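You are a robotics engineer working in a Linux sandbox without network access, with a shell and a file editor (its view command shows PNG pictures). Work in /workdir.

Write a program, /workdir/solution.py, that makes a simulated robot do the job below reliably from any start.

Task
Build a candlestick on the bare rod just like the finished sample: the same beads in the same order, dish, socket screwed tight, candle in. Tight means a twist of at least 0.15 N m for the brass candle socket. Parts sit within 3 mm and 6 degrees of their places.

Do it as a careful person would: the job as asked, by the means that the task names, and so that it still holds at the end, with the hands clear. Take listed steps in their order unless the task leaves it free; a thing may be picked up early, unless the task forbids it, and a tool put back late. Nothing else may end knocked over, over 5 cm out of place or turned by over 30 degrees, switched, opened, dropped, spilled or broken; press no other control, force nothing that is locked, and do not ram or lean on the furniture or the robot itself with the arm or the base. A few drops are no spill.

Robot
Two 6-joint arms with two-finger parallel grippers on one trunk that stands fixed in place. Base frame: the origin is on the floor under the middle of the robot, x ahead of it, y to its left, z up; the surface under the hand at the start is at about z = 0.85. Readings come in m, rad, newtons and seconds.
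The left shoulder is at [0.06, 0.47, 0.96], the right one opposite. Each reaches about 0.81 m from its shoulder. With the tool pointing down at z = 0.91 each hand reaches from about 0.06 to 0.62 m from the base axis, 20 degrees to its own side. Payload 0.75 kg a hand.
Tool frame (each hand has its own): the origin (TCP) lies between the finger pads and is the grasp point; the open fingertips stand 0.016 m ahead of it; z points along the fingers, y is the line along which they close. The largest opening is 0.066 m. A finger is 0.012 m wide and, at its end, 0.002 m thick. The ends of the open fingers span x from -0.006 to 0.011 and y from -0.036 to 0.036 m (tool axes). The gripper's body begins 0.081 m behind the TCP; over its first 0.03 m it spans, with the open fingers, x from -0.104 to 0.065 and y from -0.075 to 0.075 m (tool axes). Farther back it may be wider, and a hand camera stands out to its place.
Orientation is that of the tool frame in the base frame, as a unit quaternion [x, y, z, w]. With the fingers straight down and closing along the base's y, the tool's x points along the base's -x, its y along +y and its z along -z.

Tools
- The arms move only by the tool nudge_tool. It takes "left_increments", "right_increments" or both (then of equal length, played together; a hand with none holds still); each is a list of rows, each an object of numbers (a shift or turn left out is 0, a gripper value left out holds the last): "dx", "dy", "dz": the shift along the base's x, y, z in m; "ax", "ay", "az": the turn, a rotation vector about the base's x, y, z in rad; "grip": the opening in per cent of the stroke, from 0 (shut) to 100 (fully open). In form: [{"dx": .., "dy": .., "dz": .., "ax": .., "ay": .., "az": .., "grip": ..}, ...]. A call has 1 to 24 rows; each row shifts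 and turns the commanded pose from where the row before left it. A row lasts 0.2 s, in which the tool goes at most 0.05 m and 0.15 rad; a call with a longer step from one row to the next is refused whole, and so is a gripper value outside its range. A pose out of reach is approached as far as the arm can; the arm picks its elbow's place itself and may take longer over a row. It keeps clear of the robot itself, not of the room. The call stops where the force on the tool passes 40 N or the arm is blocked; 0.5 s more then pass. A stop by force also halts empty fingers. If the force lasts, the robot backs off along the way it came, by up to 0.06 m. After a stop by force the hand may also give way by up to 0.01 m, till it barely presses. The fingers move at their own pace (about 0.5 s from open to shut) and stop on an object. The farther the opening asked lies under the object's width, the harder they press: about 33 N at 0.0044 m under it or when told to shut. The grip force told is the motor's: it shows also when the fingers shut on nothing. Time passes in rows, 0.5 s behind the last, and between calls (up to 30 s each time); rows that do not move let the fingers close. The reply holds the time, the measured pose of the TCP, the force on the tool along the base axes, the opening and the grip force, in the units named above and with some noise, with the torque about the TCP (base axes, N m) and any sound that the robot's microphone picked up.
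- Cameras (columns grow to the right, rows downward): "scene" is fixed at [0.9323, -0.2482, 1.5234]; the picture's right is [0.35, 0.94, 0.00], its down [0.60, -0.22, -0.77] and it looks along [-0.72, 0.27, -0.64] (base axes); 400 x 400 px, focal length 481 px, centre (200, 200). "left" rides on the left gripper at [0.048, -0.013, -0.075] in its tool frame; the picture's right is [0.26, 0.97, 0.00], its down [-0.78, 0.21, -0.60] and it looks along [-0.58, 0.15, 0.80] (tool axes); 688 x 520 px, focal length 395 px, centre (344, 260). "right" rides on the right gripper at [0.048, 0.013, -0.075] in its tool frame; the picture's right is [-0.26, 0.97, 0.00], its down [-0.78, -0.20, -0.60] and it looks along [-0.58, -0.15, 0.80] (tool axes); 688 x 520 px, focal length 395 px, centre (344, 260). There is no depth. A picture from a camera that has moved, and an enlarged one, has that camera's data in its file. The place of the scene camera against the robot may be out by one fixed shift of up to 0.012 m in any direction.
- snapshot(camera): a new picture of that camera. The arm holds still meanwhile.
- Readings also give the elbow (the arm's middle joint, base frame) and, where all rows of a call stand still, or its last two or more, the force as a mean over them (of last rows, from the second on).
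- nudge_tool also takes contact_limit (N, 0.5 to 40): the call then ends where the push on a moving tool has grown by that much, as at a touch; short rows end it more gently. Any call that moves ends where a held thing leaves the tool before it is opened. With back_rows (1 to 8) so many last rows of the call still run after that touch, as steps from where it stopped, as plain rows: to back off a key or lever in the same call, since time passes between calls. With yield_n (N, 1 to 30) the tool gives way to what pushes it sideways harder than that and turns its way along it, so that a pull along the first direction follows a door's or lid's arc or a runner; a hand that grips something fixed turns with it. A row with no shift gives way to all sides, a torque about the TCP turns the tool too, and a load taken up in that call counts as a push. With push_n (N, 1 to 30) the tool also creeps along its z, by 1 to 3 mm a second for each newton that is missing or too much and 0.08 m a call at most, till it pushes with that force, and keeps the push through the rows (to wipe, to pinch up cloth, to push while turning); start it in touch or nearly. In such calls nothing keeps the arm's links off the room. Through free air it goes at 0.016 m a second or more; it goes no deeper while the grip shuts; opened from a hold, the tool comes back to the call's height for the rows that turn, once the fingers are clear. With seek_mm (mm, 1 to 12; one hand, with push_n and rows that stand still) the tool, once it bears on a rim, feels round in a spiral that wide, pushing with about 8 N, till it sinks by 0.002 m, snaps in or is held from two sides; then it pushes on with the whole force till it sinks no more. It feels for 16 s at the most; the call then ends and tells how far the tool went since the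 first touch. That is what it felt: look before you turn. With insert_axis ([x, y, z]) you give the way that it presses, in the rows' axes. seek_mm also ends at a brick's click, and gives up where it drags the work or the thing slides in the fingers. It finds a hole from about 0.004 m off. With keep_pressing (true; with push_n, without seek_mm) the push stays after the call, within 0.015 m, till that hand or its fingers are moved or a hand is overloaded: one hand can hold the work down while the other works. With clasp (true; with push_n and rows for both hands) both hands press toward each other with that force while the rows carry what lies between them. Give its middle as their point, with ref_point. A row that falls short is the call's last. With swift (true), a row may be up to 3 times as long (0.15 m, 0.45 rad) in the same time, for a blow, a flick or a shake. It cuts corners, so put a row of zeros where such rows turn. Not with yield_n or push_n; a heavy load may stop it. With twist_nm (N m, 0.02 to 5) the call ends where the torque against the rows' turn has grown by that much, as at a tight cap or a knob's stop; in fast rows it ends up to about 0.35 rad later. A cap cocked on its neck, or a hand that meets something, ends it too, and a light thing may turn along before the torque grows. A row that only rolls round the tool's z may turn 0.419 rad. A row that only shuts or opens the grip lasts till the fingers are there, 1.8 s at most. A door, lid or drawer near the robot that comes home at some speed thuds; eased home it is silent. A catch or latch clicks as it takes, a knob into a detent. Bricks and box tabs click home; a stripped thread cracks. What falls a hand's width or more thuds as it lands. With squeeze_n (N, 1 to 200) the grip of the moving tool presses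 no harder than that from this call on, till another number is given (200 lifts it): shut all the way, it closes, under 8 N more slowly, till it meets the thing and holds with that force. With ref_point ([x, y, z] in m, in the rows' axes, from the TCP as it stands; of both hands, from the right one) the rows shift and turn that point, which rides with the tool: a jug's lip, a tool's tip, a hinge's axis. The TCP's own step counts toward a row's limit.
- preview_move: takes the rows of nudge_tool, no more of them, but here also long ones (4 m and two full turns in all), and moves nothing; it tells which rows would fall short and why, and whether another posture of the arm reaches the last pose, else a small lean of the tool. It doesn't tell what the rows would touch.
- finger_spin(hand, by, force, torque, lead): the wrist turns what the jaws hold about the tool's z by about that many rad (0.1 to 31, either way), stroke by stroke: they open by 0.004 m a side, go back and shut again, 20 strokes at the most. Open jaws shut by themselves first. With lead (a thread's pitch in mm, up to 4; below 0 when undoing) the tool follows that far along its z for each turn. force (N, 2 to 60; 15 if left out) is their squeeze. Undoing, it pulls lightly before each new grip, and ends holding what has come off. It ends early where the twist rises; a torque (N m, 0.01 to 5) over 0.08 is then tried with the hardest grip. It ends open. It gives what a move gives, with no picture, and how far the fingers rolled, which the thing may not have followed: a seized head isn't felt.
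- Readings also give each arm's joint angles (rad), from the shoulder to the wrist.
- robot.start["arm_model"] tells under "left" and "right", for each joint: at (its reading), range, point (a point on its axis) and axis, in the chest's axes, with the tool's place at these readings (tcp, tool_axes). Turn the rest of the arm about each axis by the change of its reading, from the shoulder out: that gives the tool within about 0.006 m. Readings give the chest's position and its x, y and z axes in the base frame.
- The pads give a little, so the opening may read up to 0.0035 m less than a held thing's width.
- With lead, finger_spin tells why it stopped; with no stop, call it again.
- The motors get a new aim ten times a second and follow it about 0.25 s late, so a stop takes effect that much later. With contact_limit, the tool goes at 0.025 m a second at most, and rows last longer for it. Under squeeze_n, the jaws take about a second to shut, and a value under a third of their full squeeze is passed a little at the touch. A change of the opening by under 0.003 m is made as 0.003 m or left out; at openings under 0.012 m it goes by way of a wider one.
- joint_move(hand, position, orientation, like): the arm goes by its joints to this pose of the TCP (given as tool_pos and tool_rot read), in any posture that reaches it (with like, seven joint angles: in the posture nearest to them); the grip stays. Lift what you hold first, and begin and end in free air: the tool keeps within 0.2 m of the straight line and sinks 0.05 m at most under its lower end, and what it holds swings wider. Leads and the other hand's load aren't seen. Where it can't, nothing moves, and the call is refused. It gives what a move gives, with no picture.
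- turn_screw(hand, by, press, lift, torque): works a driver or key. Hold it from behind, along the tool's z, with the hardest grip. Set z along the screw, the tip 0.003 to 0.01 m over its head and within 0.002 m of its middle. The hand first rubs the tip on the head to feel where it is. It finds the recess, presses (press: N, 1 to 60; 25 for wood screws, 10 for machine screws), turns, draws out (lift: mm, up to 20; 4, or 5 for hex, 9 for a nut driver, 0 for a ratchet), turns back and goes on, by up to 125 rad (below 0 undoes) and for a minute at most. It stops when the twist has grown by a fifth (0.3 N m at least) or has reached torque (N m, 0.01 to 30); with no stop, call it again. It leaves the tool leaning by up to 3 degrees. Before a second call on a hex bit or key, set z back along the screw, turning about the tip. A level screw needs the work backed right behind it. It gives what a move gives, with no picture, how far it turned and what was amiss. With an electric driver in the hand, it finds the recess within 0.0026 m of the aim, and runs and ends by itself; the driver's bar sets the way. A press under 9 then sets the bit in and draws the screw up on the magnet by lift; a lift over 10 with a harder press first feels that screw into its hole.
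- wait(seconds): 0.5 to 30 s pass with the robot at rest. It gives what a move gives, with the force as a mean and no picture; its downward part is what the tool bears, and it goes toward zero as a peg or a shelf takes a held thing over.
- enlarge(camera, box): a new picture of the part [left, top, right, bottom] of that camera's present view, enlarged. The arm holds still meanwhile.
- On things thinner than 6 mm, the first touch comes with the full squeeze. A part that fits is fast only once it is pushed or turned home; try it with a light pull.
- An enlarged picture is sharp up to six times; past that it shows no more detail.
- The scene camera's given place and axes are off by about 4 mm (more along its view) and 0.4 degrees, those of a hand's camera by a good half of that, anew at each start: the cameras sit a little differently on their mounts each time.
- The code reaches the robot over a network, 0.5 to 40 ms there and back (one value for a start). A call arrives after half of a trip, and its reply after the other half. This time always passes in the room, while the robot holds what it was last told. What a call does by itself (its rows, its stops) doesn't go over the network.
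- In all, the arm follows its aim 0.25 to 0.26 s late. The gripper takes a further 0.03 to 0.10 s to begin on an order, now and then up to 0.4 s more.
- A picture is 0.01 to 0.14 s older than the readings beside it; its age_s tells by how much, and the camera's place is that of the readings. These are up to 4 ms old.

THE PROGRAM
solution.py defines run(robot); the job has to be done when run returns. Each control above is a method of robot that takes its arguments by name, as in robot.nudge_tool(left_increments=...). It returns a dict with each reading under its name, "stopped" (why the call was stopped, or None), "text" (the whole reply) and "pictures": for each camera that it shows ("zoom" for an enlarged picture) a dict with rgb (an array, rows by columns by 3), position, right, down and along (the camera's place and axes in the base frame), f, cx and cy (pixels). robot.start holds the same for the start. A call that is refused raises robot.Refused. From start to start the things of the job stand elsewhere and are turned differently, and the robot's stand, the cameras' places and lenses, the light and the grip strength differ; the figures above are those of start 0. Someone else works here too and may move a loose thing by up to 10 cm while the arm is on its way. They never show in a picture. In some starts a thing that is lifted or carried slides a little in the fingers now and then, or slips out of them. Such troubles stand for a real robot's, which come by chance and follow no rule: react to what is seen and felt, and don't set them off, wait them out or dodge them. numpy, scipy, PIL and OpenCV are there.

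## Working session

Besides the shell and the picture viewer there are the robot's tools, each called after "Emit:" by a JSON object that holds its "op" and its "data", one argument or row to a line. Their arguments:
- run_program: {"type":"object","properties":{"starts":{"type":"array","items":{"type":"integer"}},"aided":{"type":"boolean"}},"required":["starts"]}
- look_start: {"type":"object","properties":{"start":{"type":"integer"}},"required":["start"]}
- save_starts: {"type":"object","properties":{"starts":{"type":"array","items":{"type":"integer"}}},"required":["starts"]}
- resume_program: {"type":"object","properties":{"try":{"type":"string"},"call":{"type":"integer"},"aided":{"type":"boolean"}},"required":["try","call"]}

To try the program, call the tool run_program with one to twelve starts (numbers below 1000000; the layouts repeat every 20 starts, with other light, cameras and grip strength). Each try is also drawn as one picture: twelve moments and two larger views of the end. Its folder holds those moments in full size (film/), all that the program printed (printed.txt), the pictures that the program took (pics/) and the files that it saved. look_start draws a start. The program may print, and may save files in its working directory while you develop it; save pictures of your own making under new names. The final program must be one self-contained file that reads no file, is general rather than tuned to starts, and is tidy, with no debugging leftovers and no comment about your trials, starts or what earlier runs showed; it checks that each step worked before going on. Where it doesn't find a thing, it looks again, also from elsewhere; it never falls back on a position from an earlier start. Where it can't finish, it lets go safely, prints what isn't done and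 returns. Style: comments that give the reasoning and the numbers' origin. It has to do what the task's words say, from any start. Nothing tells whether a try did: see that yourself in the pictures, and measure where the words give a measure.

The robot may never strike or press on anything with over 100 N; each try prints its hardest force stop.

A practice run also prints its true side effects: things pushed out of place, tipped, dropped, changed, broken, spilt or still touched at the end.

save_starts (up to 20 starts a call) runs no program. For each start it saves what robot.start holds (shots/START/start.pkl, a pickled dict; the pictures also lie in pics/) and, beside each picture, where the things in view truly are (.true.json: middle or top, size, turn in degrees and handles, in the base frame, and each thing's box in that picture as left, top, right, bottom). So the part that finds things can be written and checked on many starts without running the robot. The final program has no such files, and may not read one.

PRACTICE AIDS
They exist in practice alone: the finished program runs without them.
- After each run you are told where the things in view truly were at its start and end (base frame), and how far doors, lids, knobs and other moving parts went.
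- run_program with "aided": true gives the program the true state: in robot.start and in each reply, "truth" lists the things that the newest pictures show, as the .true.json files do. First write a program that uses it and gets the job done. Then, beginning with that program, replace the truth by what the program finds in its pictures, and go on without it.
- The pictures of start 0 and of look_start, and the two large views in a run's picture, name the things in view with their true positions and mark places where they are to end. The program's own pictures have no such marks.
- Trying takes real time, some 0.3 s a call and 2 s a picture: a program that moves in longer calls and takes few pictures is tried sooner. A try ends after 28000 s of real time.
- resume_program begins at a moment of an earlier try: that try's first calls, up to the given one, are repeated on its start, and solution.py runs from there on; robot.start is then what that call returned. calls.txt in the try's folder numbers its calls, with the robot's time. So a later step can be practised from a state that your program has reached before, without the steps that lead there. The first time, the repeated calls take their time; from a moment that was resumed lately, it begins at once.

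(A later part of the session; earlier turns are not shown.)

Emit:
{"op": "run_program", "data": {
  "starts": [74,78,79,80,81,82,83,84,85,86,87,88],
  "aided": true
}}

```text
start 74: the program ran to its end; ended at 1334 s after 1075 calls; force stops 0; side effects: none; picture: runs/044_start74/film.png
truly, at the start (base frame, m): candlestick foot middle [0.381, 0.083, 0.939], turned -90.0 degrees; teal cone bead middle [0.414, -0.27, 0.86], turned -11.0 degrees; yellow ball bead middle [0.332, 0.339, 0.863], turned -136.0 degrees; purple ring bead middle [0.483, -0.002, 0.857], turned -70.0 degrees; pink drum bead middle [0.333, 0.258, 0.861], turned -76.0 degrees; black disc bead middle [0.34, -0.039, 0.856], turned -99.0 degrees; orange spindle bead middle [0.36, 0.18, 0.86], turned -101.0 degrees; green ball bead middle [0.404, -0.101, 0.863], turned -147.0 degrees; grey drip dish middle [0.451, 0.187, 0.855], turned -76.0 degrees; finished sample candlestick middle [0.46, 0.3, 0.98], turned -75.0 degrees; clean paper cup middle [0.59, 0.335, 0.892], turned -95.0 degrees; clean paper cup middle [0.6, 0.24, 0.892], turned -40.0 degrees; steel plate middle [0.633, -0.453, 0.864], turned -90.0 degrees; steel plate middle [0.633, -0.452, 0.86], turned -90.0 degrees; clean paper cup middle [0.59, 0.145, 0.892], turned -125.0 degrees; red ring bead middle [0.502, 0.08, 0.857], turned -90.0 degrees
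truly, at the end (base frame, m): candlestick foot middle [0.381, 0.084, 0.939], turned -91.0 degrees; teal cone bead middle [0.381, 0.083, 0.884], turned 0.0 degrees; yellow ball bead middle [0.382, 0.084, 0.907], turned -96.0 degrees; purple ring bead middle [0.381, 0.083, 0.927], turned -71.0 degrees; pink drum bead middle [0.382, 0.083, 0.945], turned -31.0 degrees; black disc bead middle [0.382, 0.083, 0.962], turned -122.0 degrees; orange spindle bead middle [0.382, 0.083, 0.978], turned -75.0 degrees; green ball bead middle [0.382, 0.083, 1.001], turned -140.0 degrees; grey drip dish middle [0.382, 0.083, 1.018], turned -113.0 degrees; cream candle middle [0.408, 0.026, 0.86], turned -55.0 degrees; brass candle socket middle [0.381, 0.084, 1.033], turned 164.0 degrees; finished sample candlestick middle [0.46, 0.3, 0.98], turned -75.0 degrees
truly, parts that move: scale tare button slides from 0 (shut) to 2 (open) mm: -0 at the start, -0 to -0 on the way, -0 at the end
The teal bead is in place.
The yellow bead is in place.
The purple bead is in place.
The pink bead is in place.
The black bead is in place.
The orange bead is in place.
The green bead is in place.
The dish is in place.
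The socket is in place.
Setback: it can't be made out in the fingers.
Setback: it can't be put on with this grip.
Setback: no hand can bring the candle to the rod.
Setback: it isn't where it was.
Setback: it isn't where it was.
Setback: it isn't where it was.
Setback: no hand can bring the candle to the rod.
Setback: it isn't where it was.
Setback: it isn't where it was.
Setback: it isn't where it was.
Setback: it isn't where it was.
Setback: no hand can bring the candle to the rod.
Stopped: no hand can bring the candle to the rod. Not done: candle.
The socket is tight: at least 0.166 N m.

start 78: the program ran to its end; ended at 1072 s after 856 calls; force stops 0; side effects: none; picture: runs/044_start78/film.png
truly, at the start (base frame, m): candlestick foot middle [0.395, -0.02, 0.939], turned -90.0 degrees; teal cone bead middle [0.353, -0.244, 0.86], turned 18.0 degrees; yellow ball bead middle [0.31, -0.012, 0.863], turned -113.0 degrees; purple ring bead middle [0.48, -0.126, 0.857], turned 170.0 degrees; pink drum bead middle [0.314, 0.169, 0.861], turned 22.0 degrees; black disc bead middle [0.346, -0.118, 0.856], turned -105.0 degrees; orange spindle bead middle [0.379, 0.092, 0.86], turned 43.0 degrees; green ball bead middle [0.459, -0.299, 0.863], turned -41.0 degrees; grey drip dish middle [0.482, 0.108, 0.855], turned -94.0 degrees; cream candle middle [0.387, -0.317, 0.89], turned 171.0 degrees; brass candle socket middle [0.42, -0.212, 0.865], turned 38.0 degrees; finished sample candlestick middle [0.444, 0.211, 0.98], turned -82.0 degrees; blue ball bead middle [0.406, -0.13, 0.863], turned -90.0 degrees; candle block middle [0.488, -0.22, 0.862], turned -90.0 degrees; red ring bead middle [0.502, -0.02, 0.857], turned -90.0 degrees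; clean paper cup middle [0.59, 0.235, 0.892], turned -95.0 degrees
truly, at the end (base frame, m): candlestick foot middle [0.396, -0.021, 0.939], turned -92.0 degrees; teal cone bead middle [0.396, -0.022, 0.884], turned 88.0 degrees; yellow ball bead middle [0.397, -0.022, 0.907], turned -146.0 degrees; purple ring bead middle [0.396, -0.021, 0.927], turned -152.0 degrees; pink drum bead middle [0.396, -0.021, 0.945], turned 56.0 degrees; black disc bead middle [0.396, -0.021, 0.962], turned -63.0 degrees; orange spindle bead middle [0.396, -0.021, 0.978], turned 1.0 degrees; green ball bead middle [0.396, -0.021, 1.001], turned -103.0 degrees; grey drip dish middle [0.396, -0.022, 1.018], turned -145.0 degrees; cream candle middle [0.396, -0.021, 1.07], turned -117.0 degrees; brass candle socket middle [0.396, -0.021, 1.033], turned 60.0 degrees; finished sample candlestick middle [0.444, 0.211, 0.98], turned -82.0 degrees; candle block middle [0.488, -0.22, 0.862], turned -90.0 degrees; blue ball bead middle [0.406, -0.13, 0.863], turned -90.0 degrees
truly, parts that move: scale tare button slides from 0 (shut) to 2 (open) mm: -0 at the start, -0 to -0 on the way, -0 at the end
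The teal bead is in place.
The yellow bead is in place.
The purple bead is in place.
The pink bead is in place.
The black bead is in place.
The orange bead is in place.
The green bead is in place.
The dish is in place.
The socket is in place.
The candle is in place.
The socket is tight: at least 0.170 N m.

start 79: the program ran to its end; ended at 487 s after 395 calls; force stops 0; side effects: none; picture: runs/044_start79/film.png
truly, at the start (base frame, m): candlestick foot middle [0.348, -0.032, 0.939], turned -92.0 degrees; teal cone bead middle [0.276, -0.201, 0.86], turned 87.0 degrees; yellow ball bead middle [0.258, -0.059, 0.863], turned 117.0 degrees; purple ring bead middle [0.455, -0.107, 0.857], turned -76.0 degrees; pink drum bead middle [0.285, 0.213, 0.861], turned 118.0 degrees; black disc bead middle [0.288, -0.13, 0.856], turned -90.0 degrees; orange spindle bead middle [0.308, 0.079, 0.86], turned 11.0 degrees; green ball bead middle [0.449, -0.302, 0.863], turned 57.0 degrees; grey drip dish middle [0.407, 0.075, 0.855], turned -83.0 degrees; cream candle middle [0.38, -0.21, 0.896], turned -120.0 degrees; brass candle socket middle [0.345, -0.381, 0.865], turned -85.0 degrees; finished sample candlestick middle [0.415, 0.209, 0.98], turned -69.0 degrees; blue ball bead middle [0.356, -0.13, 0.863], turned -90.0 degrees; candle block middle [0.38, -0.21, 0.862], turned -120.0 degrees; red ring bead middle [0.452, -0.02, 0.857], turned -90.0 degrees; clean paper cup middle [0.54, 0.045, 0.892], turned -125.0 degrees
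truly, at the end (base frame, m): candlestick foot middle [0.348, -0.032, 0.939], turned -92.0 degrees; teal cone bead middle [0.348, -0.032, 0.884], turned 35.0 degrees; yellow ball bead middle [0.348, -0.031, 0.907], turned 110.0 degrees; purple ring bead middle [0.348, -0.032, 0.927], turned -61.0 degrees; pink drum bead middle [0.349, -0.031, 0.945], turned 147.0 degrees; black disc bead middle [0.349, -0.031, 0.962], turned -115.0 degrees; orange spindle bead middle [0.348, -0.032, 0.978], turned 38.0 degrees; green ball bead middle [0.428, -0.267, 0.865], turned -88.0 degrees; grey drip dish middle [0.407, 0.075, 0.855], turned -83.0 degrees; cream candle middle [0.38, -0.21, 0.896], turned -120.0 degrees; brass candle socket middle [0.345, -0.381, 0.865], turned -85.0 degrees; finished sample candlestick middle [0.415, 0.209, 0.98], turned -69.0 degrees; candle block middle [0.38, -0.21, 0.862], turned -120.0 degrees; blue ball bead middle [0.356, -0.13, 0.863], turned -90.0 degrees; scale tare button middle [0.544, -0.285, 0.869], slid to -0.0 (shut 0.0, open 0.002); clean paper cup middle [0.54, 0.235, 0.892], turned -95.0 degrees
truly, parts that move: scale tare button slides from 0 (shut) to 2 (open) mm: -0 at the start, -0 to -0 on the way, -0 at the end
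The teal bead is in place.
The yellow bead is in place.
The purple bead is in place.
The pink bead is in place.
The black bead is in place.
The orange bead is in place.
Setback: stopped in row 5 (right hand): the held thing left the tool; the commanded pose is now the measured one.
Setback: it isn't where it was.
Setback: stopped in row 5 (right hand): the held thing left the tool; the commanded pose is now the measured one.
Setback: no hand can bring the green bead to the rod.
Stopped: the green bead can't be found. Not done: green bead, dish, socket, candle.

start 80: the program ran to its end; ended at 1119 s after 915 calls; force stops 0; side effects: none; picture: runs/044_start80/film.png
truly, at the start (base frame, m): candlestick foot middle [0.35, 0.022, 0.939], turned -86.0 degrees; teal cone bead middle [0.351, -0.186, 0.86], turned -40.0 degrees; yellow ball bead middle [0.26, 0.008, 0.863], turned 159.0 degrees; purple ring bead middle [0.457, -0.054, 0.857], turned -79.0 degrees; pink drum bead middle [0.312, 0.238, 0.861], turned -4.0 degrees; black disc bead middle [0.275, -0.088, 0.856], turned -93.0 degrees; orange spindle bead middle [0.323, 0.142, 0.86], turned -43.0 degrees; green ball bead middle [0.275, -0.231, 0.863], turned -159.0 degrees; grey drip dish middle [0.441, 0.135, 0.855], turned -88.0 degrees; cream candle middle [0.27, -0.177, 0.89], turned 46.0 degrees; brass candle socket middle [0.375, -0.306, 0.865], turned 119.0 degrees; finished sample candlestick middle [0.405, 0.256, 0.98], turned -83.0 degrees; blue ball bead middle [0.356, -0.08, 0.863], turned -90.0 degrees; candle block middle [0.438, -0.17, 0.862], turned -90.0 degrees; red ring bead middle [0.452, 0.03, 0.857], turned -90.0 degrees; clean paper cup middle [0.55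, 0.19, 0.892], turned -40.0 degrees
truly, at the end (base frame, m): candlestick foot middle [0.35, 0.023, 0.939], turned -90.0 degrees; teal cone bead middle [0.35, 0.023, 0.884], turned -67.0 degrees; yellow ball bead middle [0.351, 0.024, 0.907], turned -161.0 degrees; purple ring bead middle [0.35, 0.023, 0.927], turned -127.0 degrees; pink drum bead middle [0.35, 0.024, 0.945], turned 30.0 degrees; black disc bead middle [0.35, 0.024, 0.962], turned -110.0 degrees; orange spindle bead middle [0.351, 0.024, 0.978], turned -93.0 degrees; green ball bead middle [0.351, 0.024, 1.001], turned 166.0 degrees; grey drip dish middle [0.35, 0.023, 1.018], turned -143.0 degrees; cream candle middle [0.35, 0.023, 1.07], turned 62.0 degrees; brass candle socket middle [0.35, 0.023, 1.033], turned 146.0 degrees; finished sample candlestick middle [0.405, 0.256, 0.98], turned -83.0 degrees; candle block middle [0.438, -0.17, 0.862], turned -90.0 degrees; clean paper cup middle [0.54, 0.285, 0.892], turned -95.0 degrees; blue ball bead middle [0.356, -0.08, 0.863], turned -90.0 degrees; scale tare button middle [0.544, -0.235, 0.869], slid to -0.0 (shut 0.0, open 0.002)
truly, parts that move: scale tare button slides from 0 (shut) to 2 (open) mm: -0 at the start, -0 to -0 on the way, -0 at the end
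The teal bead is in place.
The yellow bead is in place.
Setback: the fingers missed it.
The purple bead is in place.
Setback: stopped in row 6 (left hand): the held thing left the tool; the commanded pose is now the measured one.
The pink bead is in place.
The black bead is in place.
The orange bead is in place.
The green bead is in place.
The dish is in place.
The socket is in place.
The candle is in place.
The socket is tight: at least 0.189 N m.

start 81: the program ran to its end; ended at 970 s after 765 calls; force stops 0; side effects: none; picture: runs/044_start81/film.png
truly, at the start (base frame, m): candlestick foot middle [0.335, 0.068, 0.939], turned -91.0 degrees; teal cone bead middle [0.429, -0.204, 0.86], turned -75.0 degrees; yellow ball bead middle [0.258, 0.221, 0.863], turned 102.0 degrees; purple ring bead middle [0.44, -0.031, 0.857], turned -84.0 degrees; pink drum bead middle [0.294, 0.29, 0.861], turned 147.0 degrees; black disc bead middle [0.288, -0.03, 0.856], turned -90.0 degrees; orange spindle bead middle [0.325, 0.162, 0.86], turned -95.0 degrees; green ball bead middle [0.378, -0.103, 0.863], turned -4.0 degrees; grey drip dish middle [0.433, 0.18, 0.855], turned -115.0 degrees; cream candle middle [0.282, -0.189, 0.89], turned 110.0 degrees; brass candle socket middle [0.332, -0.234, 0.865], turned 13.0 degrees; finished sample candlestick middle [0.419, 0.311, 0.98], turned -76.0 degrees; blue ball bead middle [0.356, -0.03, 0.863], turned -90.0 degrees; candle block middle [0.438, -0.12, 0.862], turned -90.0 degrees; red ring bead middle [0.452, 0.08, 0.857], turned -90.0 degrees; clean paper cup middle [0.55, 0.24, 0.892], turned -40.0 degrees
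truly, at the end (base frame, m): candlestick foot middle [0.334, 0.07, 0.939], turned -90.0 degrees; teal cone bead middle [0.334, 0.069, 0.884], turned -93.0 degrees; yellow ball bead middle [0.334, 0.069, 0.907], turned 164.0 degrees; purple ring bead middle [0.334, 0.069, 0.927], turned -100.0 degrees; pink drum bead middle [0.333, 0.07, 0.945], turned 152.0 degrees; black disc bead middle [0.334, 0.07, 0.962], turned -56.0 degrees; orange spindle bead middle [0.334, 0.07, 0.978], turned -68.0 degrees; green ball bead middle [0.333, 0.07, 1.001], turned 44.0 degrees; grey drip dish middle [0.333, 0.07, 1.018], turned -168.0 degrees; cream candle middle [0.334, 0.069, 1.07], turned 125.0 degrees; brass candle socket middle [0.334, 0.07, 1.033], turned -44.0 degrees; finished sample candlestick middle [0.419, 0.311, 0.98], turned -76.0 degrees; clean paper cup middle [0.54, 0.335, 0.892], turned -95.0 degrees; clean paper cup middle [0.55, 0.24, 0.892], turned -40.0 degrees; candle block middle [0.438, -0.12, 0.862], turned -90.0 degrees
truly, parts that move: scale tare button slides from 0 (shut) to 2 (open) mm: -0 at the start, -0 to -0 on the way, -0 at the end
The teal bead is in place.
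The yellow bead is in place.
The purple bead is in place.
The pink bead is in place.
The black bead is in place.
The orange bead is in place.
The green bead is in place.
The dish is in place.
The socket is in place.
The candle is in place.
The socket is tight: at least 0.163 N m.

start 82: the program ran to its end; ended at 954 s after 784 calls; force stops 0; side effects: none; picture: runs/044_start82/film.png
truly, at the start (base frame, m): candlestick foot middle [0.354, 0.037, 0.939], turned -87.0 degrees; teal cone bead middle [0.349, -0.198, 0.86], turned -87.0 degrees; yellow ball bead middle [0.287, 0.149, 0.863], turned -47.0 degrees; purple ring bead middle [0.44, -0.087, 0.857], turned 125.0 degrees; pink drum bead middle [0.249, 0.225, 0.861], turned -59.0 degrees; black disc bead middle [0.291, -0.069, 0.856], turned 178.0 degrees; orange spindle bead middle [0.355, 0.139, 0.86], turned -93.0 degrees; green ball bead middle [0.302, -0.315, 0.863], turned 63.0 degrees; grey drip dish middle [0.444, 0.141, 0.855], turned -89.0 degrees; cream candle middle [0.313, -0.128, 0.89], turned 7.0 degrees; brass candle socket middle [0.393, -0.266, 0.865], turned -164.0 degrees; blue ball bead middle [0.356, -0.08, 0.863], turned -90.0 degrees; finished sample candlestick middle [0.411, 0.256, 0.98], turned -85.0 degrees; candle block middle [0.438, -0.17, 0.862], turned -90.0 degrees; red ring bead middle [0.452, 0.03, 0.857], turned -90.0 degrees; clean paper cup middle [0.55, 0.19, 0.892], turned -40.0 degrees
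truly, at the end (base frame, m): candlestick foot middle [0.35, 0.04, 0.939], turned -86.0 degrees; teal cone bead middle [0.35, 0.04, 0.884], turned -141.0 degrees; yellow ball bead middle [0.35, 0.04, 0.907], turned -64.0 degrees; purple ring bead middle [0.35, 0.04, 0.927], turned 91.0 degrees; pink drum bead middle [0.35, 0.04, 0.945], turned -3.0 degrees; black disc bead middle [0.35, 0.041, 0.962], turned 166.0 degrees; orange spindle bead middle [0.35, 0.041, 0.978], turned -100.0 degrees; green ball bead middle [0.35, 0.041, 1.001], turned 129.0 degrees; grey drip dish middle [0.35, 0.041, 1.018], turned -139.0 degrees; cream candle middle [0.35, 0.04, 1.07], turned 7.0 degrees; brass candle socket middle [0.35, 0.04, 1.033], turned -127.0 degrees; finished sample candlestick middle [0.411, 0.256, 0.98], turned -85.0 degrees; candle block middle [0.438, -0.17, 0.862], turned -90.0 degrees; clean paper cup middle [0.54, 0.285, 0.892], turned -95.0 degrees; blue ball bead middle [0.356, -0.08, 0.863], turned -90.0 degrees; scale tare button middle [0.544, -0.235, 0.869], slid to -0.0 (shut 0.0, open 0.002)
truly, parts that move: scale tare button slides from 0 (shut) to 2 (open) mm: -0 at the start, -0 to -0 on the way, -0 at the end
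The teal bead is in place.
The yellow bead is in place.
The purple bead is in place.
Setback: it isn't where it was.
The pink bead is in place.
The black bead is in place.
The orange bead is in place.
The green bead is in place.
The dish is in place.
The socket is in place.
The candle is in place.
The socket is tight: at least 0.169 N m.

start 83: the program ran to its end; ended at 978 s after 777 calls; force stops 0; side effects: none; picture: runs/044_start83/film.png
truly, at the start (base frame, m): candlestick foot middle [0.447, -0.078, 0.939], turned -95.0 degrees; teal cone bead middle [0.366, -0.271, 0.86], turned -92.0 degrees; yellow ball bead middle [0.405, 0.023, 0.863], turned -86.0 degrees; purple ring bead middle [0.546, -0.136, 0.857], turned -89.0 degrees; pink drum bead middle [0.383, 0.195, 0.861], turned -56.0 degrees; black disc bead middle [0.363, -0.181, 0.856], turned -87.0 degrees; orange spindle bead middle [0.382, 0.104, 0.86], turned 94.0 degrees; green ball bead middle [0.475, -0.38, 0.863], turned 102.0 degrees; grey drip dish middle [0.488, 0.035, 0.855], turned -103.0 degrees; cream candle middle [0.452, -0.246, 0.89], turned -72.0 degrees; brass candle socket middle [0.543, -0.413, 0.865], turned -52.0 degrees; blue ball bead middle [0.456, -0.18, 0.863], turned -90.0 degrees; finished sample candlestick middle [0.498, 0.14, 0.98], turned -87.0 degrees; candle block middle [0.538, -0.27, 0.862], turned -90.0 degrees; red ring bead middle [0.552, -0.07, 0.857], turned -90.0 degrees; clean paper cup middle [0.65, -0.1, 0.892], turned -80.0 degrees
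truly, at the end (base frame, m): candlestick foot middle [0.445, -0.078, 0.939], turned -97.0 degrees; teal cone bead middle [0.445, -0.078, 0.884], turned -24.0 degrees; yellow ball bead middle [0.444, -0.078, 0.907], turned -56.0 degrees; purple ring bead middle [0.445, -0.078, 0.927], turned -103.0 degrees; pink drum bead middle [0.445, -0.078, 0.945], turned -115.0 degrees; black disc bead middle [0.445, -0.079, 0.962], turned -47.0 degrees; orange spindle bead middle [0.445, -0.079, 0.978], turned 75.0 degrees; green ball bead middle [0.444, -0.078, 1.001], turned 175.0 degrees; grey drip dish middle [0.445, -0.079, 1.018], turned 6.0 degrees; cream candle middle [0.445, -0.078, 1.07], turned -21.0 degrees; brass candle socket middle [0.445, -0.078, 1.033], turned -13.0 degrees; blue ball bead middle [0.456, -0.18, 0.863], turned -90.0 degrees; finished sample candlestick middle [0.498, 0.14, 0.98], turned -87.0 degrees; candle block middle [0.538, -0.27, 0.862], turned -90.0 degrees
truly, parts that move: scale tare button slides from 0 (shut) to 2 (open) mm: -0 at the start, -0 to -0 on the way, -0 at the end
The teal bead is in place.
The yellow bead is in place.
The purple bead is in place.
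The pink bead is in place.
The black bead is in place.
The orange bead is in place.
The green bead is in place.
The dish is in place.
The socket is in place.
The candle is in place.
The socket is tight: at least 0.184 N m.

start 84: the program ran to its end; ended at 998 s after 811 calls; force stops 0; side effects: none; picture: runs/044_start84/film.png
truly, at the start (base frame, m): candlestick foot middle [0.32, -0.03, 0.939], turned -97.0 degrees; teal cone bead middle [0.313, -0.348, 0.86], turned -11.0 degrees; yellow ball bead middle [0.274, 0.245, 0.863], turned 101.0 degrees; purple ring bead middle [0.471, -0.152, 0.857], turned -83.0 degrees; pink drum bead middle [0.379, 0.116, 0.861], turned 168.0 degrees; black disc bead middle [0.279, -0.136, 0.856], turned -93.0 degrees; orange spindle bead middle [0.292, 0.091, 0.86], turned -97.0 degrees; green ball bead middle [0.267, -0.213, 0.863], turned -6.0 degrees; grey drip dish middle [0.446, 0.101, 0.854], turned -4.0 degrees; cream candle middle [0.295, -0.274, 0.89], turned -43.0 degrees; brass candle socket middle [0.405, -0.297, 0.865], turned 151.0 degrees; blue ball bead middle [0.356, -0.13, 0.863], turned -90.0 degrees; finished sample candlestick middle [0.404, 0.215, 0.98], turned -75.0 degrees; red ring bead middle [0.452, -0.02, 0.857], turned -90.0 degrees; candle block middle [0.438, -0.22, 0.862], turned -90.0 degrees; clean paper cup middle [0.55, -0.05, 0.892], turned -80.0 degrees
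truly, at the end (base frame, m): candlestick foot middle [0.32, -0.031, 0.939], turned -97.0 degrees; teal cone bead middle [0.321, -0.031, 0.884], turned 8.0 degrees; yellow ball bead middle [0.32, -0.031, 0.907], turned 142.0 degrees; purple ring bead middle [0.32, -0.031, 0.927], turned -79.0 degrees; pink drum bead middle [0.32, -0.03, 0.945], turned 93.0 degrees; black disc bead middle [0.32, -0.031, 0.962], turned -43.0 degrees; orange spindle bead middle [0.321, -0.031, 0.978], turned -67.0 degrees; green ball bead middle [0.32, -0.031, 1.001], turned 40.0 degrees; grey drip dish middle [0.32, -0.031, 1.018], turned -76.0 degrees; cream candle middle [0.32, -0.03, 1.07], turned 11.0 degrees; brass candle socket middle [0.32, -0.031, 1.033], turned 101.0 degrees; finished sample candlestick middle [0.404, 0.215, 0.98], turned -75.0 degrees; candle block middle [0.438, -0.22, 0.862], turned -90.0 degrees; blue ball bead middle [0.356, -0.13, 0.863], turned -90.0 degrees; scale tare button middle [0.544, -0.285, 0.869], slid to -0.0 (shut 0.0, open 0.002); clean paper cup middle [0.54, 0.235, 0.892], turned -95.0 degrees
truly, parts that move: scale tare button slides from 0 (shut) to 2 (open) mm: -0 at the start, -0 to -0 on the way, -0 at the end
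The teal bead is in place.
The yellow bead is in place.
The purple bead is in place.
The pink bead is in place.
The black bead is in place.
The orange bead is in place.
The green bead is in place.
The dish is in place.
The socket is in place.
The candle is in place.
The socket is tight: at least 0.160 N m.

start 85: the program ran to its end; ended at 1041 s after 862 calls; force stops 0; side effects: none; picture: runs/044_start85/film.png
truly, at the start (base frame, m): candlestick foot middle [0.399, -0.013, 0.939], turned -88.0 degrees; teal cone bead middle [0.403, -0.217, 0.86], turned -94.0 degrees; yellow ball bead middle [0.308, 0.111, 0.863], turned 101.0 degrees; purple ring bead middle [0.497, -0.132, 0.857], turned 38.0 degrees; pink drum bead middle [0.322, 0.177, 0.861], turned 158.0 degrees; black disc bead middle [0.321, -0.129, 0.856], turned 95.0 degrees; orange spindle bead middle [0.379, 0.088, 0.86], turned -77.0 degrees; green ball bead middle [0.481, -0.317, 0.863], turned -12.0 degrees; grey drip dish middle [0.475, 0.101, 0.855], turned -102.0 degrees; cream candle middle [0.319, -0.279, 0.89], turned 117.0 degrees; brass candle socket middle [0.382, -0.295, 0.865], turned -65.0 degrees; blue ball bead middle [0.406, -0.13, 0.863], turned -90.0 degrees; finished sample candlestick middle [0.422, 0.211, 0.98], turned -81.0 degrees; red ring bead middle [0.502, -0.02, 0.857], turned -90.0 degrees; candle block middle [0.488, -0.22, 0.862], turned -90.0 degrees; clean paper cup middle [0.6, -0.05, 0.892], turned -80.0 degrees
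truly, at the end (base frame, m): candlestick foot middle [0.399, -0.015, 0.939], turned -89.0 degrees; teal cone bead middle [0.399, -0.015, 0.884], turned -102.0 degrees; yellow ball bead middle [0.399, -0.016, 0.907], turned 105.0 degrees; purple ring bead middle [0.399, -0.015, 0.927], turned 31.0 degrees; pink drum bead middle [0.399, -0.015, 0.945], turned 111.0 degrees; black disc bead middle [0.399, -0.015, 0.962], turned 87.0 degrees; orange spindle bead middle [0.399, -0.015, 0.978], turned -116.0 degrees; green ball bead middle [0.399, -0.015, 1.001], turned -18.0 degrees; grey drip dish middle [0.399, -0.016, 1.018], turned -89.0 degrees; cream candle middle [0.399, -0.015, 1.07], turned 171.0 degrees; brass candle socket middle [0.399, -0.015, 1.033], turned -138.0 degrees; finished sample candlestick middle [0.422, 0.211, 0.98], turned -81.0 degrees; candle block middle [0.488, -0.22, 0.862], turned -90.0 degrees; blue ball bead middle [0.406, -0.13, 0.863], turned -90.0 degrees
truly, parts that move: scale tare button slides from 0 (shut) to 2 (open) mm: -0 at the start, -0 to -0 on the way, -0 at the end
The teal bead is in place.
The yellow bead is in place.
The purple bead is in place.
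The pink bead is in place.
Setback: stopped in row 8 (left hand): the held thing left the tool; the commanded pose is now the measured one.
The black bead is in place.
The orange bead is in place.
The green bead is in place.
The dish is in place.
The socket is in place.
The candle is in place.
The socket is tight: at least 0.162 N m.

start 86: the program ran to its end; ended at 976 s after 797 calls; force stops 0; side effects: none; picture: runs/044_start86/film.png
truly, at the start (base frame, m): candlestick foot middle [0.445, 0.08, 0.939], turned -90.0 degrees; teal cone bead middle [0.427, -0.1, 0.86], turned 12.0 degrees; yellow ball bead middle [0.359, 0.053, 0.863], turned -134.0 degrees; purple ring bead middle [0.376, 0.204, 0.857], turned -1.0 degrees; pink drum bead middle [0.406, 0.274, 0.861], turned -7.0 degrees; black disc bead middle [0.397, -0.026, 0.856], turned -91.0 degrees; orange spindle bead middle [0.448, 0.189, 0.86], turned -75.0 degrees; green ball bead middle [0.544, -0.25, 0.863], turned -71.0 degrees; grey drip dish middle [0.534, 0.193, 0.855], turned -89.0 degrees; cream candle middle [0.398, -0.216, 0.89], turned 15.0 degrees; brass candle socket middle [0.428, -0.161, 0.865], turned 29.0 degrees; finished sample candlestick middle [0.509, 0.31, 0.98], turned -77.0 degrees; blue ball bead middle [0.456, -0.03, 0.863], turned -90.0 degrees; red ring bead middle [0.552, 0.08, 0.857], turned -90.0 degrees; candle block middle [0.538, -0.12, 0.862], turned -90.0 degrees; clean paper cup middle [0.64, 0.145, 0.892], turned -125.0 degrees
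truly, at the end (base frame, m): candlestick foot middle [0.444, 0.081, 0.939], turned -91.0 degrees; teal cone bead middle [0.444, 0.081, 0.884], turned 21.0 degrees; yellow ball bead middle [0.444, 0.08, 0.907], turned -144.0 degrees; purple ring bead middle [0.443, 0.081, 0.927], turned -34.0 degrees; pink drum bead middle [0.443, 0.081, 0.945], turned -48.0 degrees; black disc bead middle [0.443, 0.08, 0.962], turned -111.0 degrees; orange spindle bead middle [0.443, 0.081, 0.978], turned -112.0 degrees; green ball bead middle [0.443, 0.081, 1.001], turned -77.0 degrees; grey drip dish middle [0.443, 0.081, 1.018], turned -131.0 degrees; cream candle middle [0.444, 0.08, 1.07], turned 46.0 degrees; brass candle socket middle [0.444, 0.081, 1.033], turned 80.0 degrees; finished sample candlestick middle [0.509, 0.31, 0.98], turned -77.0 degrees
truly, parts that move: scale tare button slides from 0 (shut) to 2 (open) mm: -0 at the start, -0 to -0 on the way, -0 at the end
The teal bead is in place.
The yellow bead is in place.
The purple bead is in place.
The pink bead is in place.
The black bead is in place.
The orange bead is in place.
The green bead is in place.
The dish is in place.
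The socket is in place.
The candle is in place.
The socket is tight: at least 0.182 N m.

start 87: the program ran to its end; ended at 1002 s after 796 calls; force stops 0; side effects: none; picture: runs/044_start87/film.png
truly, at the start (base frame, m): candlestick foot middle [0.406, -0.045, 0.939], turned -94.0 degrees; teal cone bead middle [0.357, -0.311, 0.86], turned -25.0 degrees; yellow ball bead middle [0.399, 0.051, 0.863], turned 32.0 degrees; purple ring bead middle [0.473, -0.158, 0.857], turned -100.0 degrees; pink drum bead middle [0.503, 0.06, 0.861], turned -13.0 degrees; black disc bead middle [0.35, -0.189, 0.856], turned -88.0 degrees; orange spindle bead middle [0.303, -0.109, 0.86], turned 108.0 degrees; green ball bead middle [0.504, -0.342, 0.863], turned -44.0 degrees; grey drip dish middle [0.306, 0.162, 0.854], turned 88.0 degrees; cream candle middle [0.454, -0.429, 0.89], turned -119.0 degrees; brass candle socket middle [0.329, -0.458, 0.865], turned -165.0 degrees; blue ball bead middle [0.406, -0.18, 0.863], turned -90.0 degrees; finished sample candlestick middle [0.45, 0.166, 0.98], turned -76.0 degrees; candle block middle [0.488, -0.27, 0.862], turned -90.0 degrees; red ring bead middle [0.502, -0.07, 0.857], turned -90.0 degrees; scale tare button middle [0.594, -0.335, 0.869], slid to -0.0 (shut 0.0, open 0.002)
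truly, at the end (base frame, m): candlestick foot middle [0.403, -0.048, 0.939], turned -96.0 degrees; teal cone bead middle [0.403, -0.048, 0.884], turned 55.0 degrees; yellow ball bead middle [0.402, -0.048, 0.907], turned -4.0 degrees; purple ring bead middle [0.403, -0.048, 0.927], turned -70.0 degrees; pink drum bead middle [0.402, -0.048, 0.945], turned -91.0 degrees; black disc bead middle [0.402, -0.048, 0.962], turned -25.0 degrees; orange spindle bead middle [0.403, -0.048, 0.978], turned 118.0 degrees; green ball bead middle [0.402, -0.048, 1.001], turned 76.0 degrees; grey drip dish middle [0.404, -0.048, 1.018], turned 122.0 degrees; cream candle middle [0.403, -0.048, 1.07], turned -39.0 degrees; brass candle socket middle [0.403, -0.048, 1.033], turned 171.0 degrees; blue ball bead middle [0.406, -0.18, 0.863], turned -90.0 degrees; finished sample candlestick middle [0.45, 0.166, 0.98], turned -76.0 degrees; candle block middle [0.488, -0.27, 0.862], turned -90.0 degrees
truly, parts that move: scale tare button slides from 0 (shut) to 2 (open) mm: -0 at the start, -0 to -0 on the way, -0 at the end
The teal bead is in place.
The yellow bead is in place.
The purple bead is in place.
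The pink bead is in place.
The black bead is in place.
The orange bead is in place.
The green bead is in place.
The dish is in place.
The socket is in place.
The candle is in place.
The socket is tight: at least 0.172 N m.

start 88: the program ran to its end; ended at 1006 s after 800 calls; force stops 0; side effects: none; picture: runs/044_start88/film.png
truly, at the start (base frame, m): candlestick foot middle [0.405, -0.032, 0.939], turned -95.0 degrees; teal cone bead middle [0.327, -0.287, 0.86], turned -30.0 degrees; yellow ball bead middle [0.317, 0.106, 0.863], turned -129.0 degrees; purple ring bead middle [0.474, -0.134, 0.857], turned -86.0 degrees; pink drum bead middle [0.318, 0.187, 0.861], turned -104.0 degrees; black disc bead middle [0.303, 0.014, 0.856], turned 1.0 degrees; orange spindle bead middle [0.406, 0.079, 0.86], turned -94.0 degrees; green ball bead middle [0.39, -0.384, 0.863], turned 0.0 degrees; grey drip dish middle [0.487, 0.076, 0.855], turned -82.0 degrees; cream candle middle [0.335, -0.168, 0.89], turned -72.0 degrees; brass candle socket middle [0.371, -0.222, 0.865], turned -99.0 degrees; finished sample candlestick middle [0.443, 0.188, 0.98], turned -83.0 degrees; blue ball bead middle [0.406, -0.13, 0.863], turned -90.0 degrees; red ring bead middle [0.502, -0.02, 0.857], turned -90.0 degrees; candle block middle [0.488, -0.22, 0.862], turned -90.0 degrees; clean paper cup middle [0.59, 0.235, 0.892], turned -95.0 degrees
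truly, at the end (base frame, m): candlestick foot middle [0.403, -0.035, 0.939], turned -98.0 degrees; teal cone bead middle [0.403, -0.035, 0.884], turned 42.0 degrees; yellow ball bead middle [0.403, -0.035, 0.907], turned 179.0 degrees; purple ring bead middle [0.404, -0.034, 0.927], turned -127.0 degrees; pink drum bead middle [0.403, -0.035, 0.945], turned -73.0 degrees; black disc bead middle [0.404, -0.035, 0.962], turned 21.0 degrees; orange spindle bead middle [0.403, -0.035, 0.978], turned -136.0 degrees; green ball bead middle [0.403, -0.035, 1.001], turned 78.0 degrees; grey drip dish middle [0.403, -0.035, 1.018], turned 166.0 degrees; cream candle middle [0.403, -0.034, 1.07], turned -31.0 degrees; brass candle socket middle [0.403, -0.035, 1.033], turned -164.0 degrees; finished sample candlestick middle [0.443, 0.188, 0.98], turned -83.0 degrees; blue ball bead middle [0.406, -0.13, 0.863], turned -90.0 degrees; candle block middle [0.488, -0.22, 0.862], turned -90.0 degrees
truly, parts that move: scale tare button slides from 0 (shut) to 2 (open) mm: -0 at the start, -0 to -0 on the way, -0 at the end
The teal bead is in place.
Setback: it isn't where it was.
The yellow bead is in place.
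The purple bead is in place.
The pink bead is in place.
The black bead is in place.
The orange bead is in place.
The green bead is in place.
The dish is in place.
The socket is in place.
The candle is in place.
The socket is tight: at least 0.175 N m.
```

```bash
cd /workdir; awk '/DONE socket/{f=1} f' runs/044_start74/log.txt | grep -v "^  find" | cut -c1-220 | head -70
```

```text
DONE socket 760 923.2
pick candle right yaw 0.05 tilt 0.80 [ 403.3 -208.4  890.4] (array([-0. ,  0.3,  0.7]), np.float64(0.91)) 1 miss 0.78
   width 19.8 of 20.9 [ 1.1  0.2 -0.1]
   load sup 0.82 [ 0.4 -0.2 -1.4] lean 0.006
   part sup 0.82 seen 1.00 top sup 0.62 seen 0.05 [-0.7  0.  -0.1] [1.6 2.5 1.9] d [ 1.3  1.3 57.6]
   part sup 0.00 seen 0.00 top sup 0.93 seen 0.36 [-0.1  0.7  0.2] [ 8.9 10.5  9.2] d [ 0.8  0.6 57.3]
   aside (-0.04, 0.035) gap 0.202 reach 0.039
   load sup 0.85 [-0.3 -0.1  0.2] lean 0.020
   part sup 0.85 seen 1.00 top sup 0.87 seen 0.76 [ 0.6  1.4 -0.6] [1.  0.9 0.9] d [-52.1 -18.3  53.9]
   part sup 0.00 seen 0.00 top sup 0.00 seen 0.00 [ 0.6  1.4 -0.6] [ 9.6 11.1  9.2] d [-52.1 -18.3  53.9]
   top [ 0.1  0.9 -0.4]
   lined up [-0.2  0.5  4.6]
   enter 0 [1.1 1.8 0.7]
   enter 1 [0.5 1.1 0.5]
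   enter 2 [0.3 0.7 0.4]
   enter 3 [-0.2 -0.4  0. ]
   enter 4 [0.1 0.1 0. ]
   enter 5 [ 0.  -0.1 -0.1]
   load sup 0.85 [-0.4 -0.1  0.1] lean 0.080
   part sup 0.85 seen 1.00 top sup 1.00 seen 0.12 [-0.4 -0.5 -0.3] [1.2 1.6 1.7] d [ 1.6  0.5 55.1]
   part sup 0.00 seen 0.00 top sup 0.86 seen 0.38 [0.1 0.5 0.1] [ 8.9 10.6  9.2] d [ 1.1 -0.5 54.7]
   aside (-0.04, 0.035) gap 0.200 reach 0.039
   load sup 0.93 [ 0.6  0.1 -0.4] lean 0.027
   part sup 0.93 seen 1.00 top sup 0.84 seen 0.72 [ 0.3  0.2 -0.9] [1.  0.9 1. ] d [-50.2 -20.5  56.6]
   part sup 0.00 seen 0.00 top sup 0.00 seen 0.00 [ 0.3  0.2 -0.9] [ 9.6 11.1  9.2] d [-50.2 -20.5  56.6]
   top [ 0.1  0.  -0.7]
   lined up [ 0.2 -0.1  2. ]
   enter 0 [0.6 1.9 1. ]
   enter 1 [0.4 0.7 0.3]
   enter 2 [-0.3 -0.4  0. ]
   enter 3 [ 1.1  1.5 -0. ]
   enter 4 [ 1.5  1.6 -0.1]
   enter 5 [-0.6 -1.4 -0.9]
   load sup 0.86 [-0.1 -0.1 -0.5] lean 0.130
   part sup 0.86 seen 1.00 top sup 0.95 seen 0.19 [-0.6 -0.7 -0.5] [1.  1.4 1.7] d [ 0.3 -0.3 58.2]
   part sup 0.00 seen 0.00 top sup 0.84 seen 0.46 [ 0.   0.2 -0.1] [ 8.9 10.5  9.2] d [-0.3 -1.1 57.8]
   aside (-0.04, 0.035) gap 0.199 reach 0.019
   load sup 0.75 [ 1.7  0.6 -1.9] lean 0.073
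   part sup 0.75 seen 1.00 top sup 0.92 seen 0.70 [ 0.3  0.2 -1.1] [1.  0.8 1.2] d [-51.7 -21.2  59.6]
   part sup 1.00 seen 0.09 top sup 0.00 seen 0.00 [ 0.3  0.2 -1.1] [ 9.6 11.1  9.2] d [-51.8 -21.2  59.4]
   top [ 0.  -0.  -0.7]
   lined up [  1.4   2.7 -31.9]
   enter 0 [  2.3   3.9 -33.5]
   depth 16 lag 0.2 [-3.2 -4.5 -2.2]
   load sup 0.31 [-5.4  1.  -1.1] lean 0.062
SETBACK put_on ('candle',) it can't be made out in the fingers 849
put away candle [425.   0. 890.] lean 0.00 lift 0.000 [0.9 0.5] merit 1.50
   load sup 0.31 [-1.2 -0.3  0.4] lean 0.007
SETBACK put_on ('candle',) it can't be put on with this grip 861
SETBACK put_on ('candle',) no hand can bring the candle to the rod 869
   seated sup 0.18 seen 1.00 inside 0.00 [0.2 0.  0.3] lean 0.000
   seated sup 0.17 seen 1.00 inside 0.00 [0.2 0.  0.3] lean 0.000
   seated sup 0.05 seen 1.00 inside 0.01 [-0. -0. -0.] lean 0.000
   seated sup 0.00 seen 0.00 inside 0.00 [0. 0. 0.] lean 0.000
   seated sup 0.26 seen 1.00 inside 0.01 [-0. -0.  0.] lean 0.000
pick candle right yaw 1.59 tilt -0.47 [ 261.9 -281.6  860.4] False 0 miss 0.78
SETBACK put_on ('candle',) it isn't where it was 890
   seated sup 0.00 seen 0.00 inside 0.00 [0. 0. 0.] lean 0.000
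   seated sup 0.17 seen 1.00 inside 0.00 [0.2 0.1 0.3] lean 0.000
   seated sup 0.18 seen 1.00 inside 0.00 [0.2 0.  0.3] lean 0.000
   seated sup 0.16 seen 1.00 inside 0.03 [-0.5 -0.5 -0. ] lean 0.001
   seated sup 0.00 seen 0.00 inside 0.00 [0. 0. 0.] lean 0.000
   seated sup 0.25 seen 1.00 inside 0.01 [-0.5 -0.3  0. ] lean 0.000
pick candle right yaw 0.21 tilt 0.80 [ 260.9 -296.   890. ] False 0 miss 0.78
SETBACK put_on ('candle',) it isn't where it was 917
   seated sup 0.00 seen 0.00 inside 0.00 [0. 0. 0.] lean 0.000
   seated sup 0.16 seen 1.00 inside 0.00 [0.2 0.1 0.3] lean 0.000
   seated sup 0.16 seen 1.00 inside 0.00 [0.2 0.  0.3] lean 0.000
   seated sup 0.12 seen 1.00 inside 0.03 [-0. -0. -0.] lean 0.000
   seated sup 0.00 seen 0.00 inside 0.00 [0. 0. 0.] lean 0.000
```

```bash
cd /workdir && awk '/DONE orange/{f=1} f' runs/044_start79/log.txt | awk '!/^  find/ || $NF>0.75' | cut -c1-200 | head -70
```

```text
DONE orange 311 387.4
  stands seen 0.79 sup 0.79 [-0.   0.3 -0. ]
pick green right yaw 1.10 tilt 0.60 [ 454.2 -302.6  863. ] (array([ 0.9,  1.9, -0. ]), np.float64(0.93)) 1 miss 0.72
  stands seen 0.79 sup 0.79 [ 0.1  0.1 -0. ]
   width 29.6 of 31.0 [2.2 1.  0.6]
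SETBACK put_on ('green',) stopped in row 5 (right hand): the held thing left the tool; the commanded pose is now the measured one 324
  stands seen 0.79 sup 0.79 [ 0.1  0.1 -0. ]
   seated sup 0.00 seen 0.00 inside 0.00 [0. 0. 0.] lean 0.000
   seated sup 0.09 seen 1.00 inside 0.00 [ 0.1 -0.  -0.1] lean 0.000
   seated sup 0.09 seen 1.00 inside 0.00 [-0.2  0.   0.3] lean 0.000
  find green [ 460.7 -307.4  865.5] [99.7 -0.6  7.1] merit 0.76
  find green [ 460.7 -307.5  865.5] [46.8 88.3  4.8] merit 0.81
  find green [ 460.7 -307.4  865.5] [-84.3  53.5  -6.1] merit 0.76
  find green [ 460.7 -307.4  865.5] [-99.8   1.4  -5.9] merit 0.76
  find green [ 460.7 -307.5  865.5] [-47.6 -87.7  -5.5] merit 0.81
  find green [ 460.7 -307.4  865.5] [ 84.6 -52.8   7.1] merit 0.76
  find green [ 460.7 -307.5  865.4] [89.5 -3.1 44.4] merit 0.76
  find green [ 460.6 -307.4  865.4] [ 2.2 89.6 44.3] merit 0.76
  find green [ 460.5 -307.4  865.4] [-87.5  44.7  18.8] merit 0.77
  find green [ 460.6 -307.4  865.4] [-95.    0.6  31.2] merit 0.78
  find green [ 460.6 -307.6  865.4] [-79.7 -48.7  35.6] merit 0.76
  find green [ 460.6 -307.4  865.4] [ 74.6 -46.7  47.4] merit 0.98
  find green [ 460.6 -307.5  865.3] [ 60.1 -37.1  70.8] merit 0.79
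relay green [300. 150. 863.] 0.6 0
pick green right yaw -0.56 tilt -0.48 [ 460.4 -308.1  865.5] (array([0., 0., 0.]), np.float64(1.0)) 2 miss 0.72
  find green [ 460.5 -308.1  865.5] [96.3  4.3 26.8] merit 0.76
  find green [ 460.5 -308.1  865.5] [85.4 47.9 20.2] merit 0.76
  find green [ 460.5 -308.1  865.5] [51.  79.5 32.9] merit 0.80
  find green [ 460.5 -308.   865.5] [ 8.5 93.8 33.5] merit 0.77
  find green [ 460.5 -308.1  865.5] [-47.7  81.5 -32.8] merit 0.81
  find green [ 460.4 -308.1  865.5] [-75.9  47.4 -44.7] merit 1.00
  find green [ 460.5 -308.1  865.5] [-96.3  -4.3 -26.7] merit 0.76
  find green [ 460.5 -308.1  865.5] [-83.1 -48.7 -26.7] merit 0.78
  find green [ 460.5 -308.1  865.5] [-49.4 -79.9 -34.4] merit 0.80
  find green [ 460.5 -308.   865.5] [ -9.  -93.3 -34.8] merit 0.77
  find green [ 460.5 -308.1  865.5] [ 47.1 -82.   32.7] merit 0.80
  find green [ 460.4 -308.1  865.5] [ 75.9 -47.4  44.6] merit 1.00
  find green [ 460.5 -308.1  865.4] [87.8 -0.4 47.8] merit 0.81
  find green [ 460.5 -308.1  865.4] [44.6 74.2 50. ] merit 0.79
  find green [ 460.5 -308.   865.4] [ 2.9 84.9 52.7] merit 0.78
  find green [ 460.4 -308.2  865.4] [-66.5 -42.8  61.2] merit 0.76
  find green [ 460.4 -308.2  865.4] [-38.  -75.3  53.7] merit 0.79
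  find green [ 460.5 -308.1  865.4] [ 43.7 -74.7  50.1] merit 0.80
  find green [ 460.4 -308.1  865.4] [ 75.6 -47.2  45.3] merit 1.00
  find green [ 460.4 -308.1  865.3] [-53.8 -30.3  78.6] merit 0.80
  find green [ 460.4 -308.1  865.3] [-33.8 -55.1  76.3] merit 0.82
  find green [ 460.4 -308.1  865.3] [ 75.2 -47.1  46. ] merit 1.00
SETBACK put_on ('green',) it isn't where it was 338
  stands seen 0.79 sup 0.79 [ 0.1  0.1 -0. ]
relay green [300. 150. 863.] 0.6 0
pick green right yaw -0.56 tilt -0.51 [ 460.3 -308.   865.4] (array([0., 0., 0.]), np.float64(1.0)) 1 miss 0.72
  stands seen 0.79 sup 0.79 [ 0.1  0.1 -0. ]
   width 29.9 of 31.0 [-0.6  0.  -0.8]
SETBACK put_on ('green',) stopped in row 5 (right hand): the held thing left the tool; the commanded pose is now the measured one 357
  stands seen 0.79 sup 0.79 [ 0.1  0.1 -0. ]
   seated sup 0.00 seen 0.00 inside 0.00 [0. 0. 0.] lean 0.000
   seated sup 0.08 seen 1.00 inside 0.00 [-0.2 -0.   0.3] lean 0.000
   seated sup 0.10 seen 1.00 inside 0.00 [-0.3  0.1  0.3] lean 0.000
  find green [ 433.8 -266.7  865.5] [99.8  2.1 -5.9] merit 0.86
  find green [ 433.9 -266.6  865.5] [16.3 94.  29.9] merit 0.82
  find green [ 433.8 -266.6  865.5] [-89.8  43.9  -3.3] merit 0.78
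  find green [ 433.8 -266.6  865.5] [-99.8  -4.9   4.5] merit 0.90
  find green [ 433.9 -266.6  865.5] [-16.5 -93.9 -30.1] merit 0.82
  find green [ 433.8 -266.6  865.5] [ 89.3 -44.8   4.3] merit 0.77
  find green [ 433.8 -266.6  865.4] [36.6 83.  42.2] merit 0.78
  find green [ 433.8 -266.6  865.4] [ 0.7 88.3 47. ] merit 1.00
  find green [ 433.8 -266.6  865.4] [-20.6  75.3  62.5] merit 0.81
  find green [ 433.6 -266.7  865.4] [-94.2  -1.6  33.5] merit 0.77
  find green [ 433.8 -266.6  865.4] [  7.4 -81.9  57. ] merit 0.76
  find green [ 433.7 -266.7  865.3] [-4.6 65.3 75.6] merit 0.79
```

```bash
cd /workdir && cat dev/calls.py; python3 dev/calls.py 044_start74 822 850 right_tool_pos right_ft_force "right_joint angles" right_gripper_width | cut -c1-220
```

```text
import pickle,numpy as np,sys
from scipy.spatial.transform import Rotation as Ro
np.set_printoptions(precision=0,suppress=True,linewidth=200)
L=pickle.load(open('/workdir/runs/%s/log.pkl'%sys.argv[1],'rb'))['log']
for r in L[int(sys.argv[2])-1:int(sys.argv[3])]:
    h=[k[:-11] for k in r['args'] if k.endswith('_increments')]
    t=[(x['name'].split()[-1],x['centre'],x['tilt']) for x in r.get('truth') or [] if any(n in x['name'] for n in sys.argv[4:]) and 'centre' in x]
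    s=''
    if h:
        h=h[0]; R=Ro.from_quat(r[h+'_tool_rot']).as_matrix(); yaw=np.arctan2(-R[0,1],R[1,1])
        s='%s %2d %s yaw %.2f tilt %.2f w %.0f F %s'%(h[0],len(r['args'][h+'_increments']),np.array(r[h+'_tool_pos'])*1e3,yaw,np.arctan2(R[:2,2]@[np.cos(yaw),np.sin(yaw)],-R[2,2]),r[h+'_gripper_width']*1e3,np.array(r[h+'_ft_force']))
    print(r['n'],r['call'][:5],s,(r.get('stopped') or '')[:60],*t)
822 nudge r  2 [ 384.   79. 1097.] yaw 1.01 tilt 0.70 w 20 F [ 0.  1. 10.] 
823 nudge r  3 [ 385.   79. 1097.] yaw 1.01 tilt 0.70 w 20 F [-4. -6.  9.] 
824 nudge r  2 [ 382.   76. 1096.] yaw 1.01 tilt 0.68 w 20 F [-5. -8.  3.] 
825 nudge r  5 [ 384.   80. 1100.] yaw 1.02 tilt 0.69 w 20 F [ 0. -0.  2.] 
826 nudge r  6 [ 383.   77. 1115.] yaw 1.02 tilt 0.70 w 20 F [-6. -9. -5.] 
827 wait  
828 snaps  
829 enlar  
830 snaps  
831 nudge r 13 [ 332.   61. 1106.] yaw 1.01 tilt 0.57 w 20 F [5. 8. 3.] 
832 nudge r  3 [ 333.   60. 1108.] yaw 1.00 tilt 0.57 w 20 F [ 1.  2. -2.] 
833 nudge r  3 [ 333.   61. 1113.] yaw 0.99 tilt 0.58 w 20 F [ 1.  3. -1.] 
834 wait  
835 snaps  
836 enlar  
837 nudge r 15 [ 372.   61. 1106.] yaw 1.01 tilt 0.53 w 20 F [-1. -2.  0.] 
838 nudge r  7 [ 375.   63. 1099.] yaw 1.01 tilt 0.53 w 20 F [-1. -1.  8.] 
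839 nudge r  9 [ 386.   83. 1092.] yaw 1.00 tilt 0.61 w 20 F [ 2.  4. 10.] 
840 nudge r  2 [ 385.   85. 1077.] yaw 0.99 tilt 0.58 w 20 F [2. 1. 6.] 
841 nudge r  3 [ 388.   88. 1064.] yaw 0.99 tilt 0.57 w 20 F [ 6.  8. 10.] 
842 nudge r  2 [ 388.   88. 1064.] yaw 0.98 tilt 0.57 w 20 F [ 4.  7. 11.] 
843 nudge r  2 [ 388.   88. 1064.] yaw 0.98 tilt 0.57 w 20 F [ 1.  3. 10.] 
844 nudge r  2 [ 388.   87. 1064.] yaw 0.97 tilt 0.57 w 20 F [-3. -2.  5.] 
845 nudge r  3 [ 389.   88. 1063.] yaw 0.97 tilt 0.58 w 20 F [ 4.  6. 16.] 
846 snaps  
847 nudge r  5 [ 375.   67. 1080.] yaw 0.98 tilt 0.49 w 20 F [-3. -4. -2.] 
848 wait  
849 snaps  
850 wait  
```

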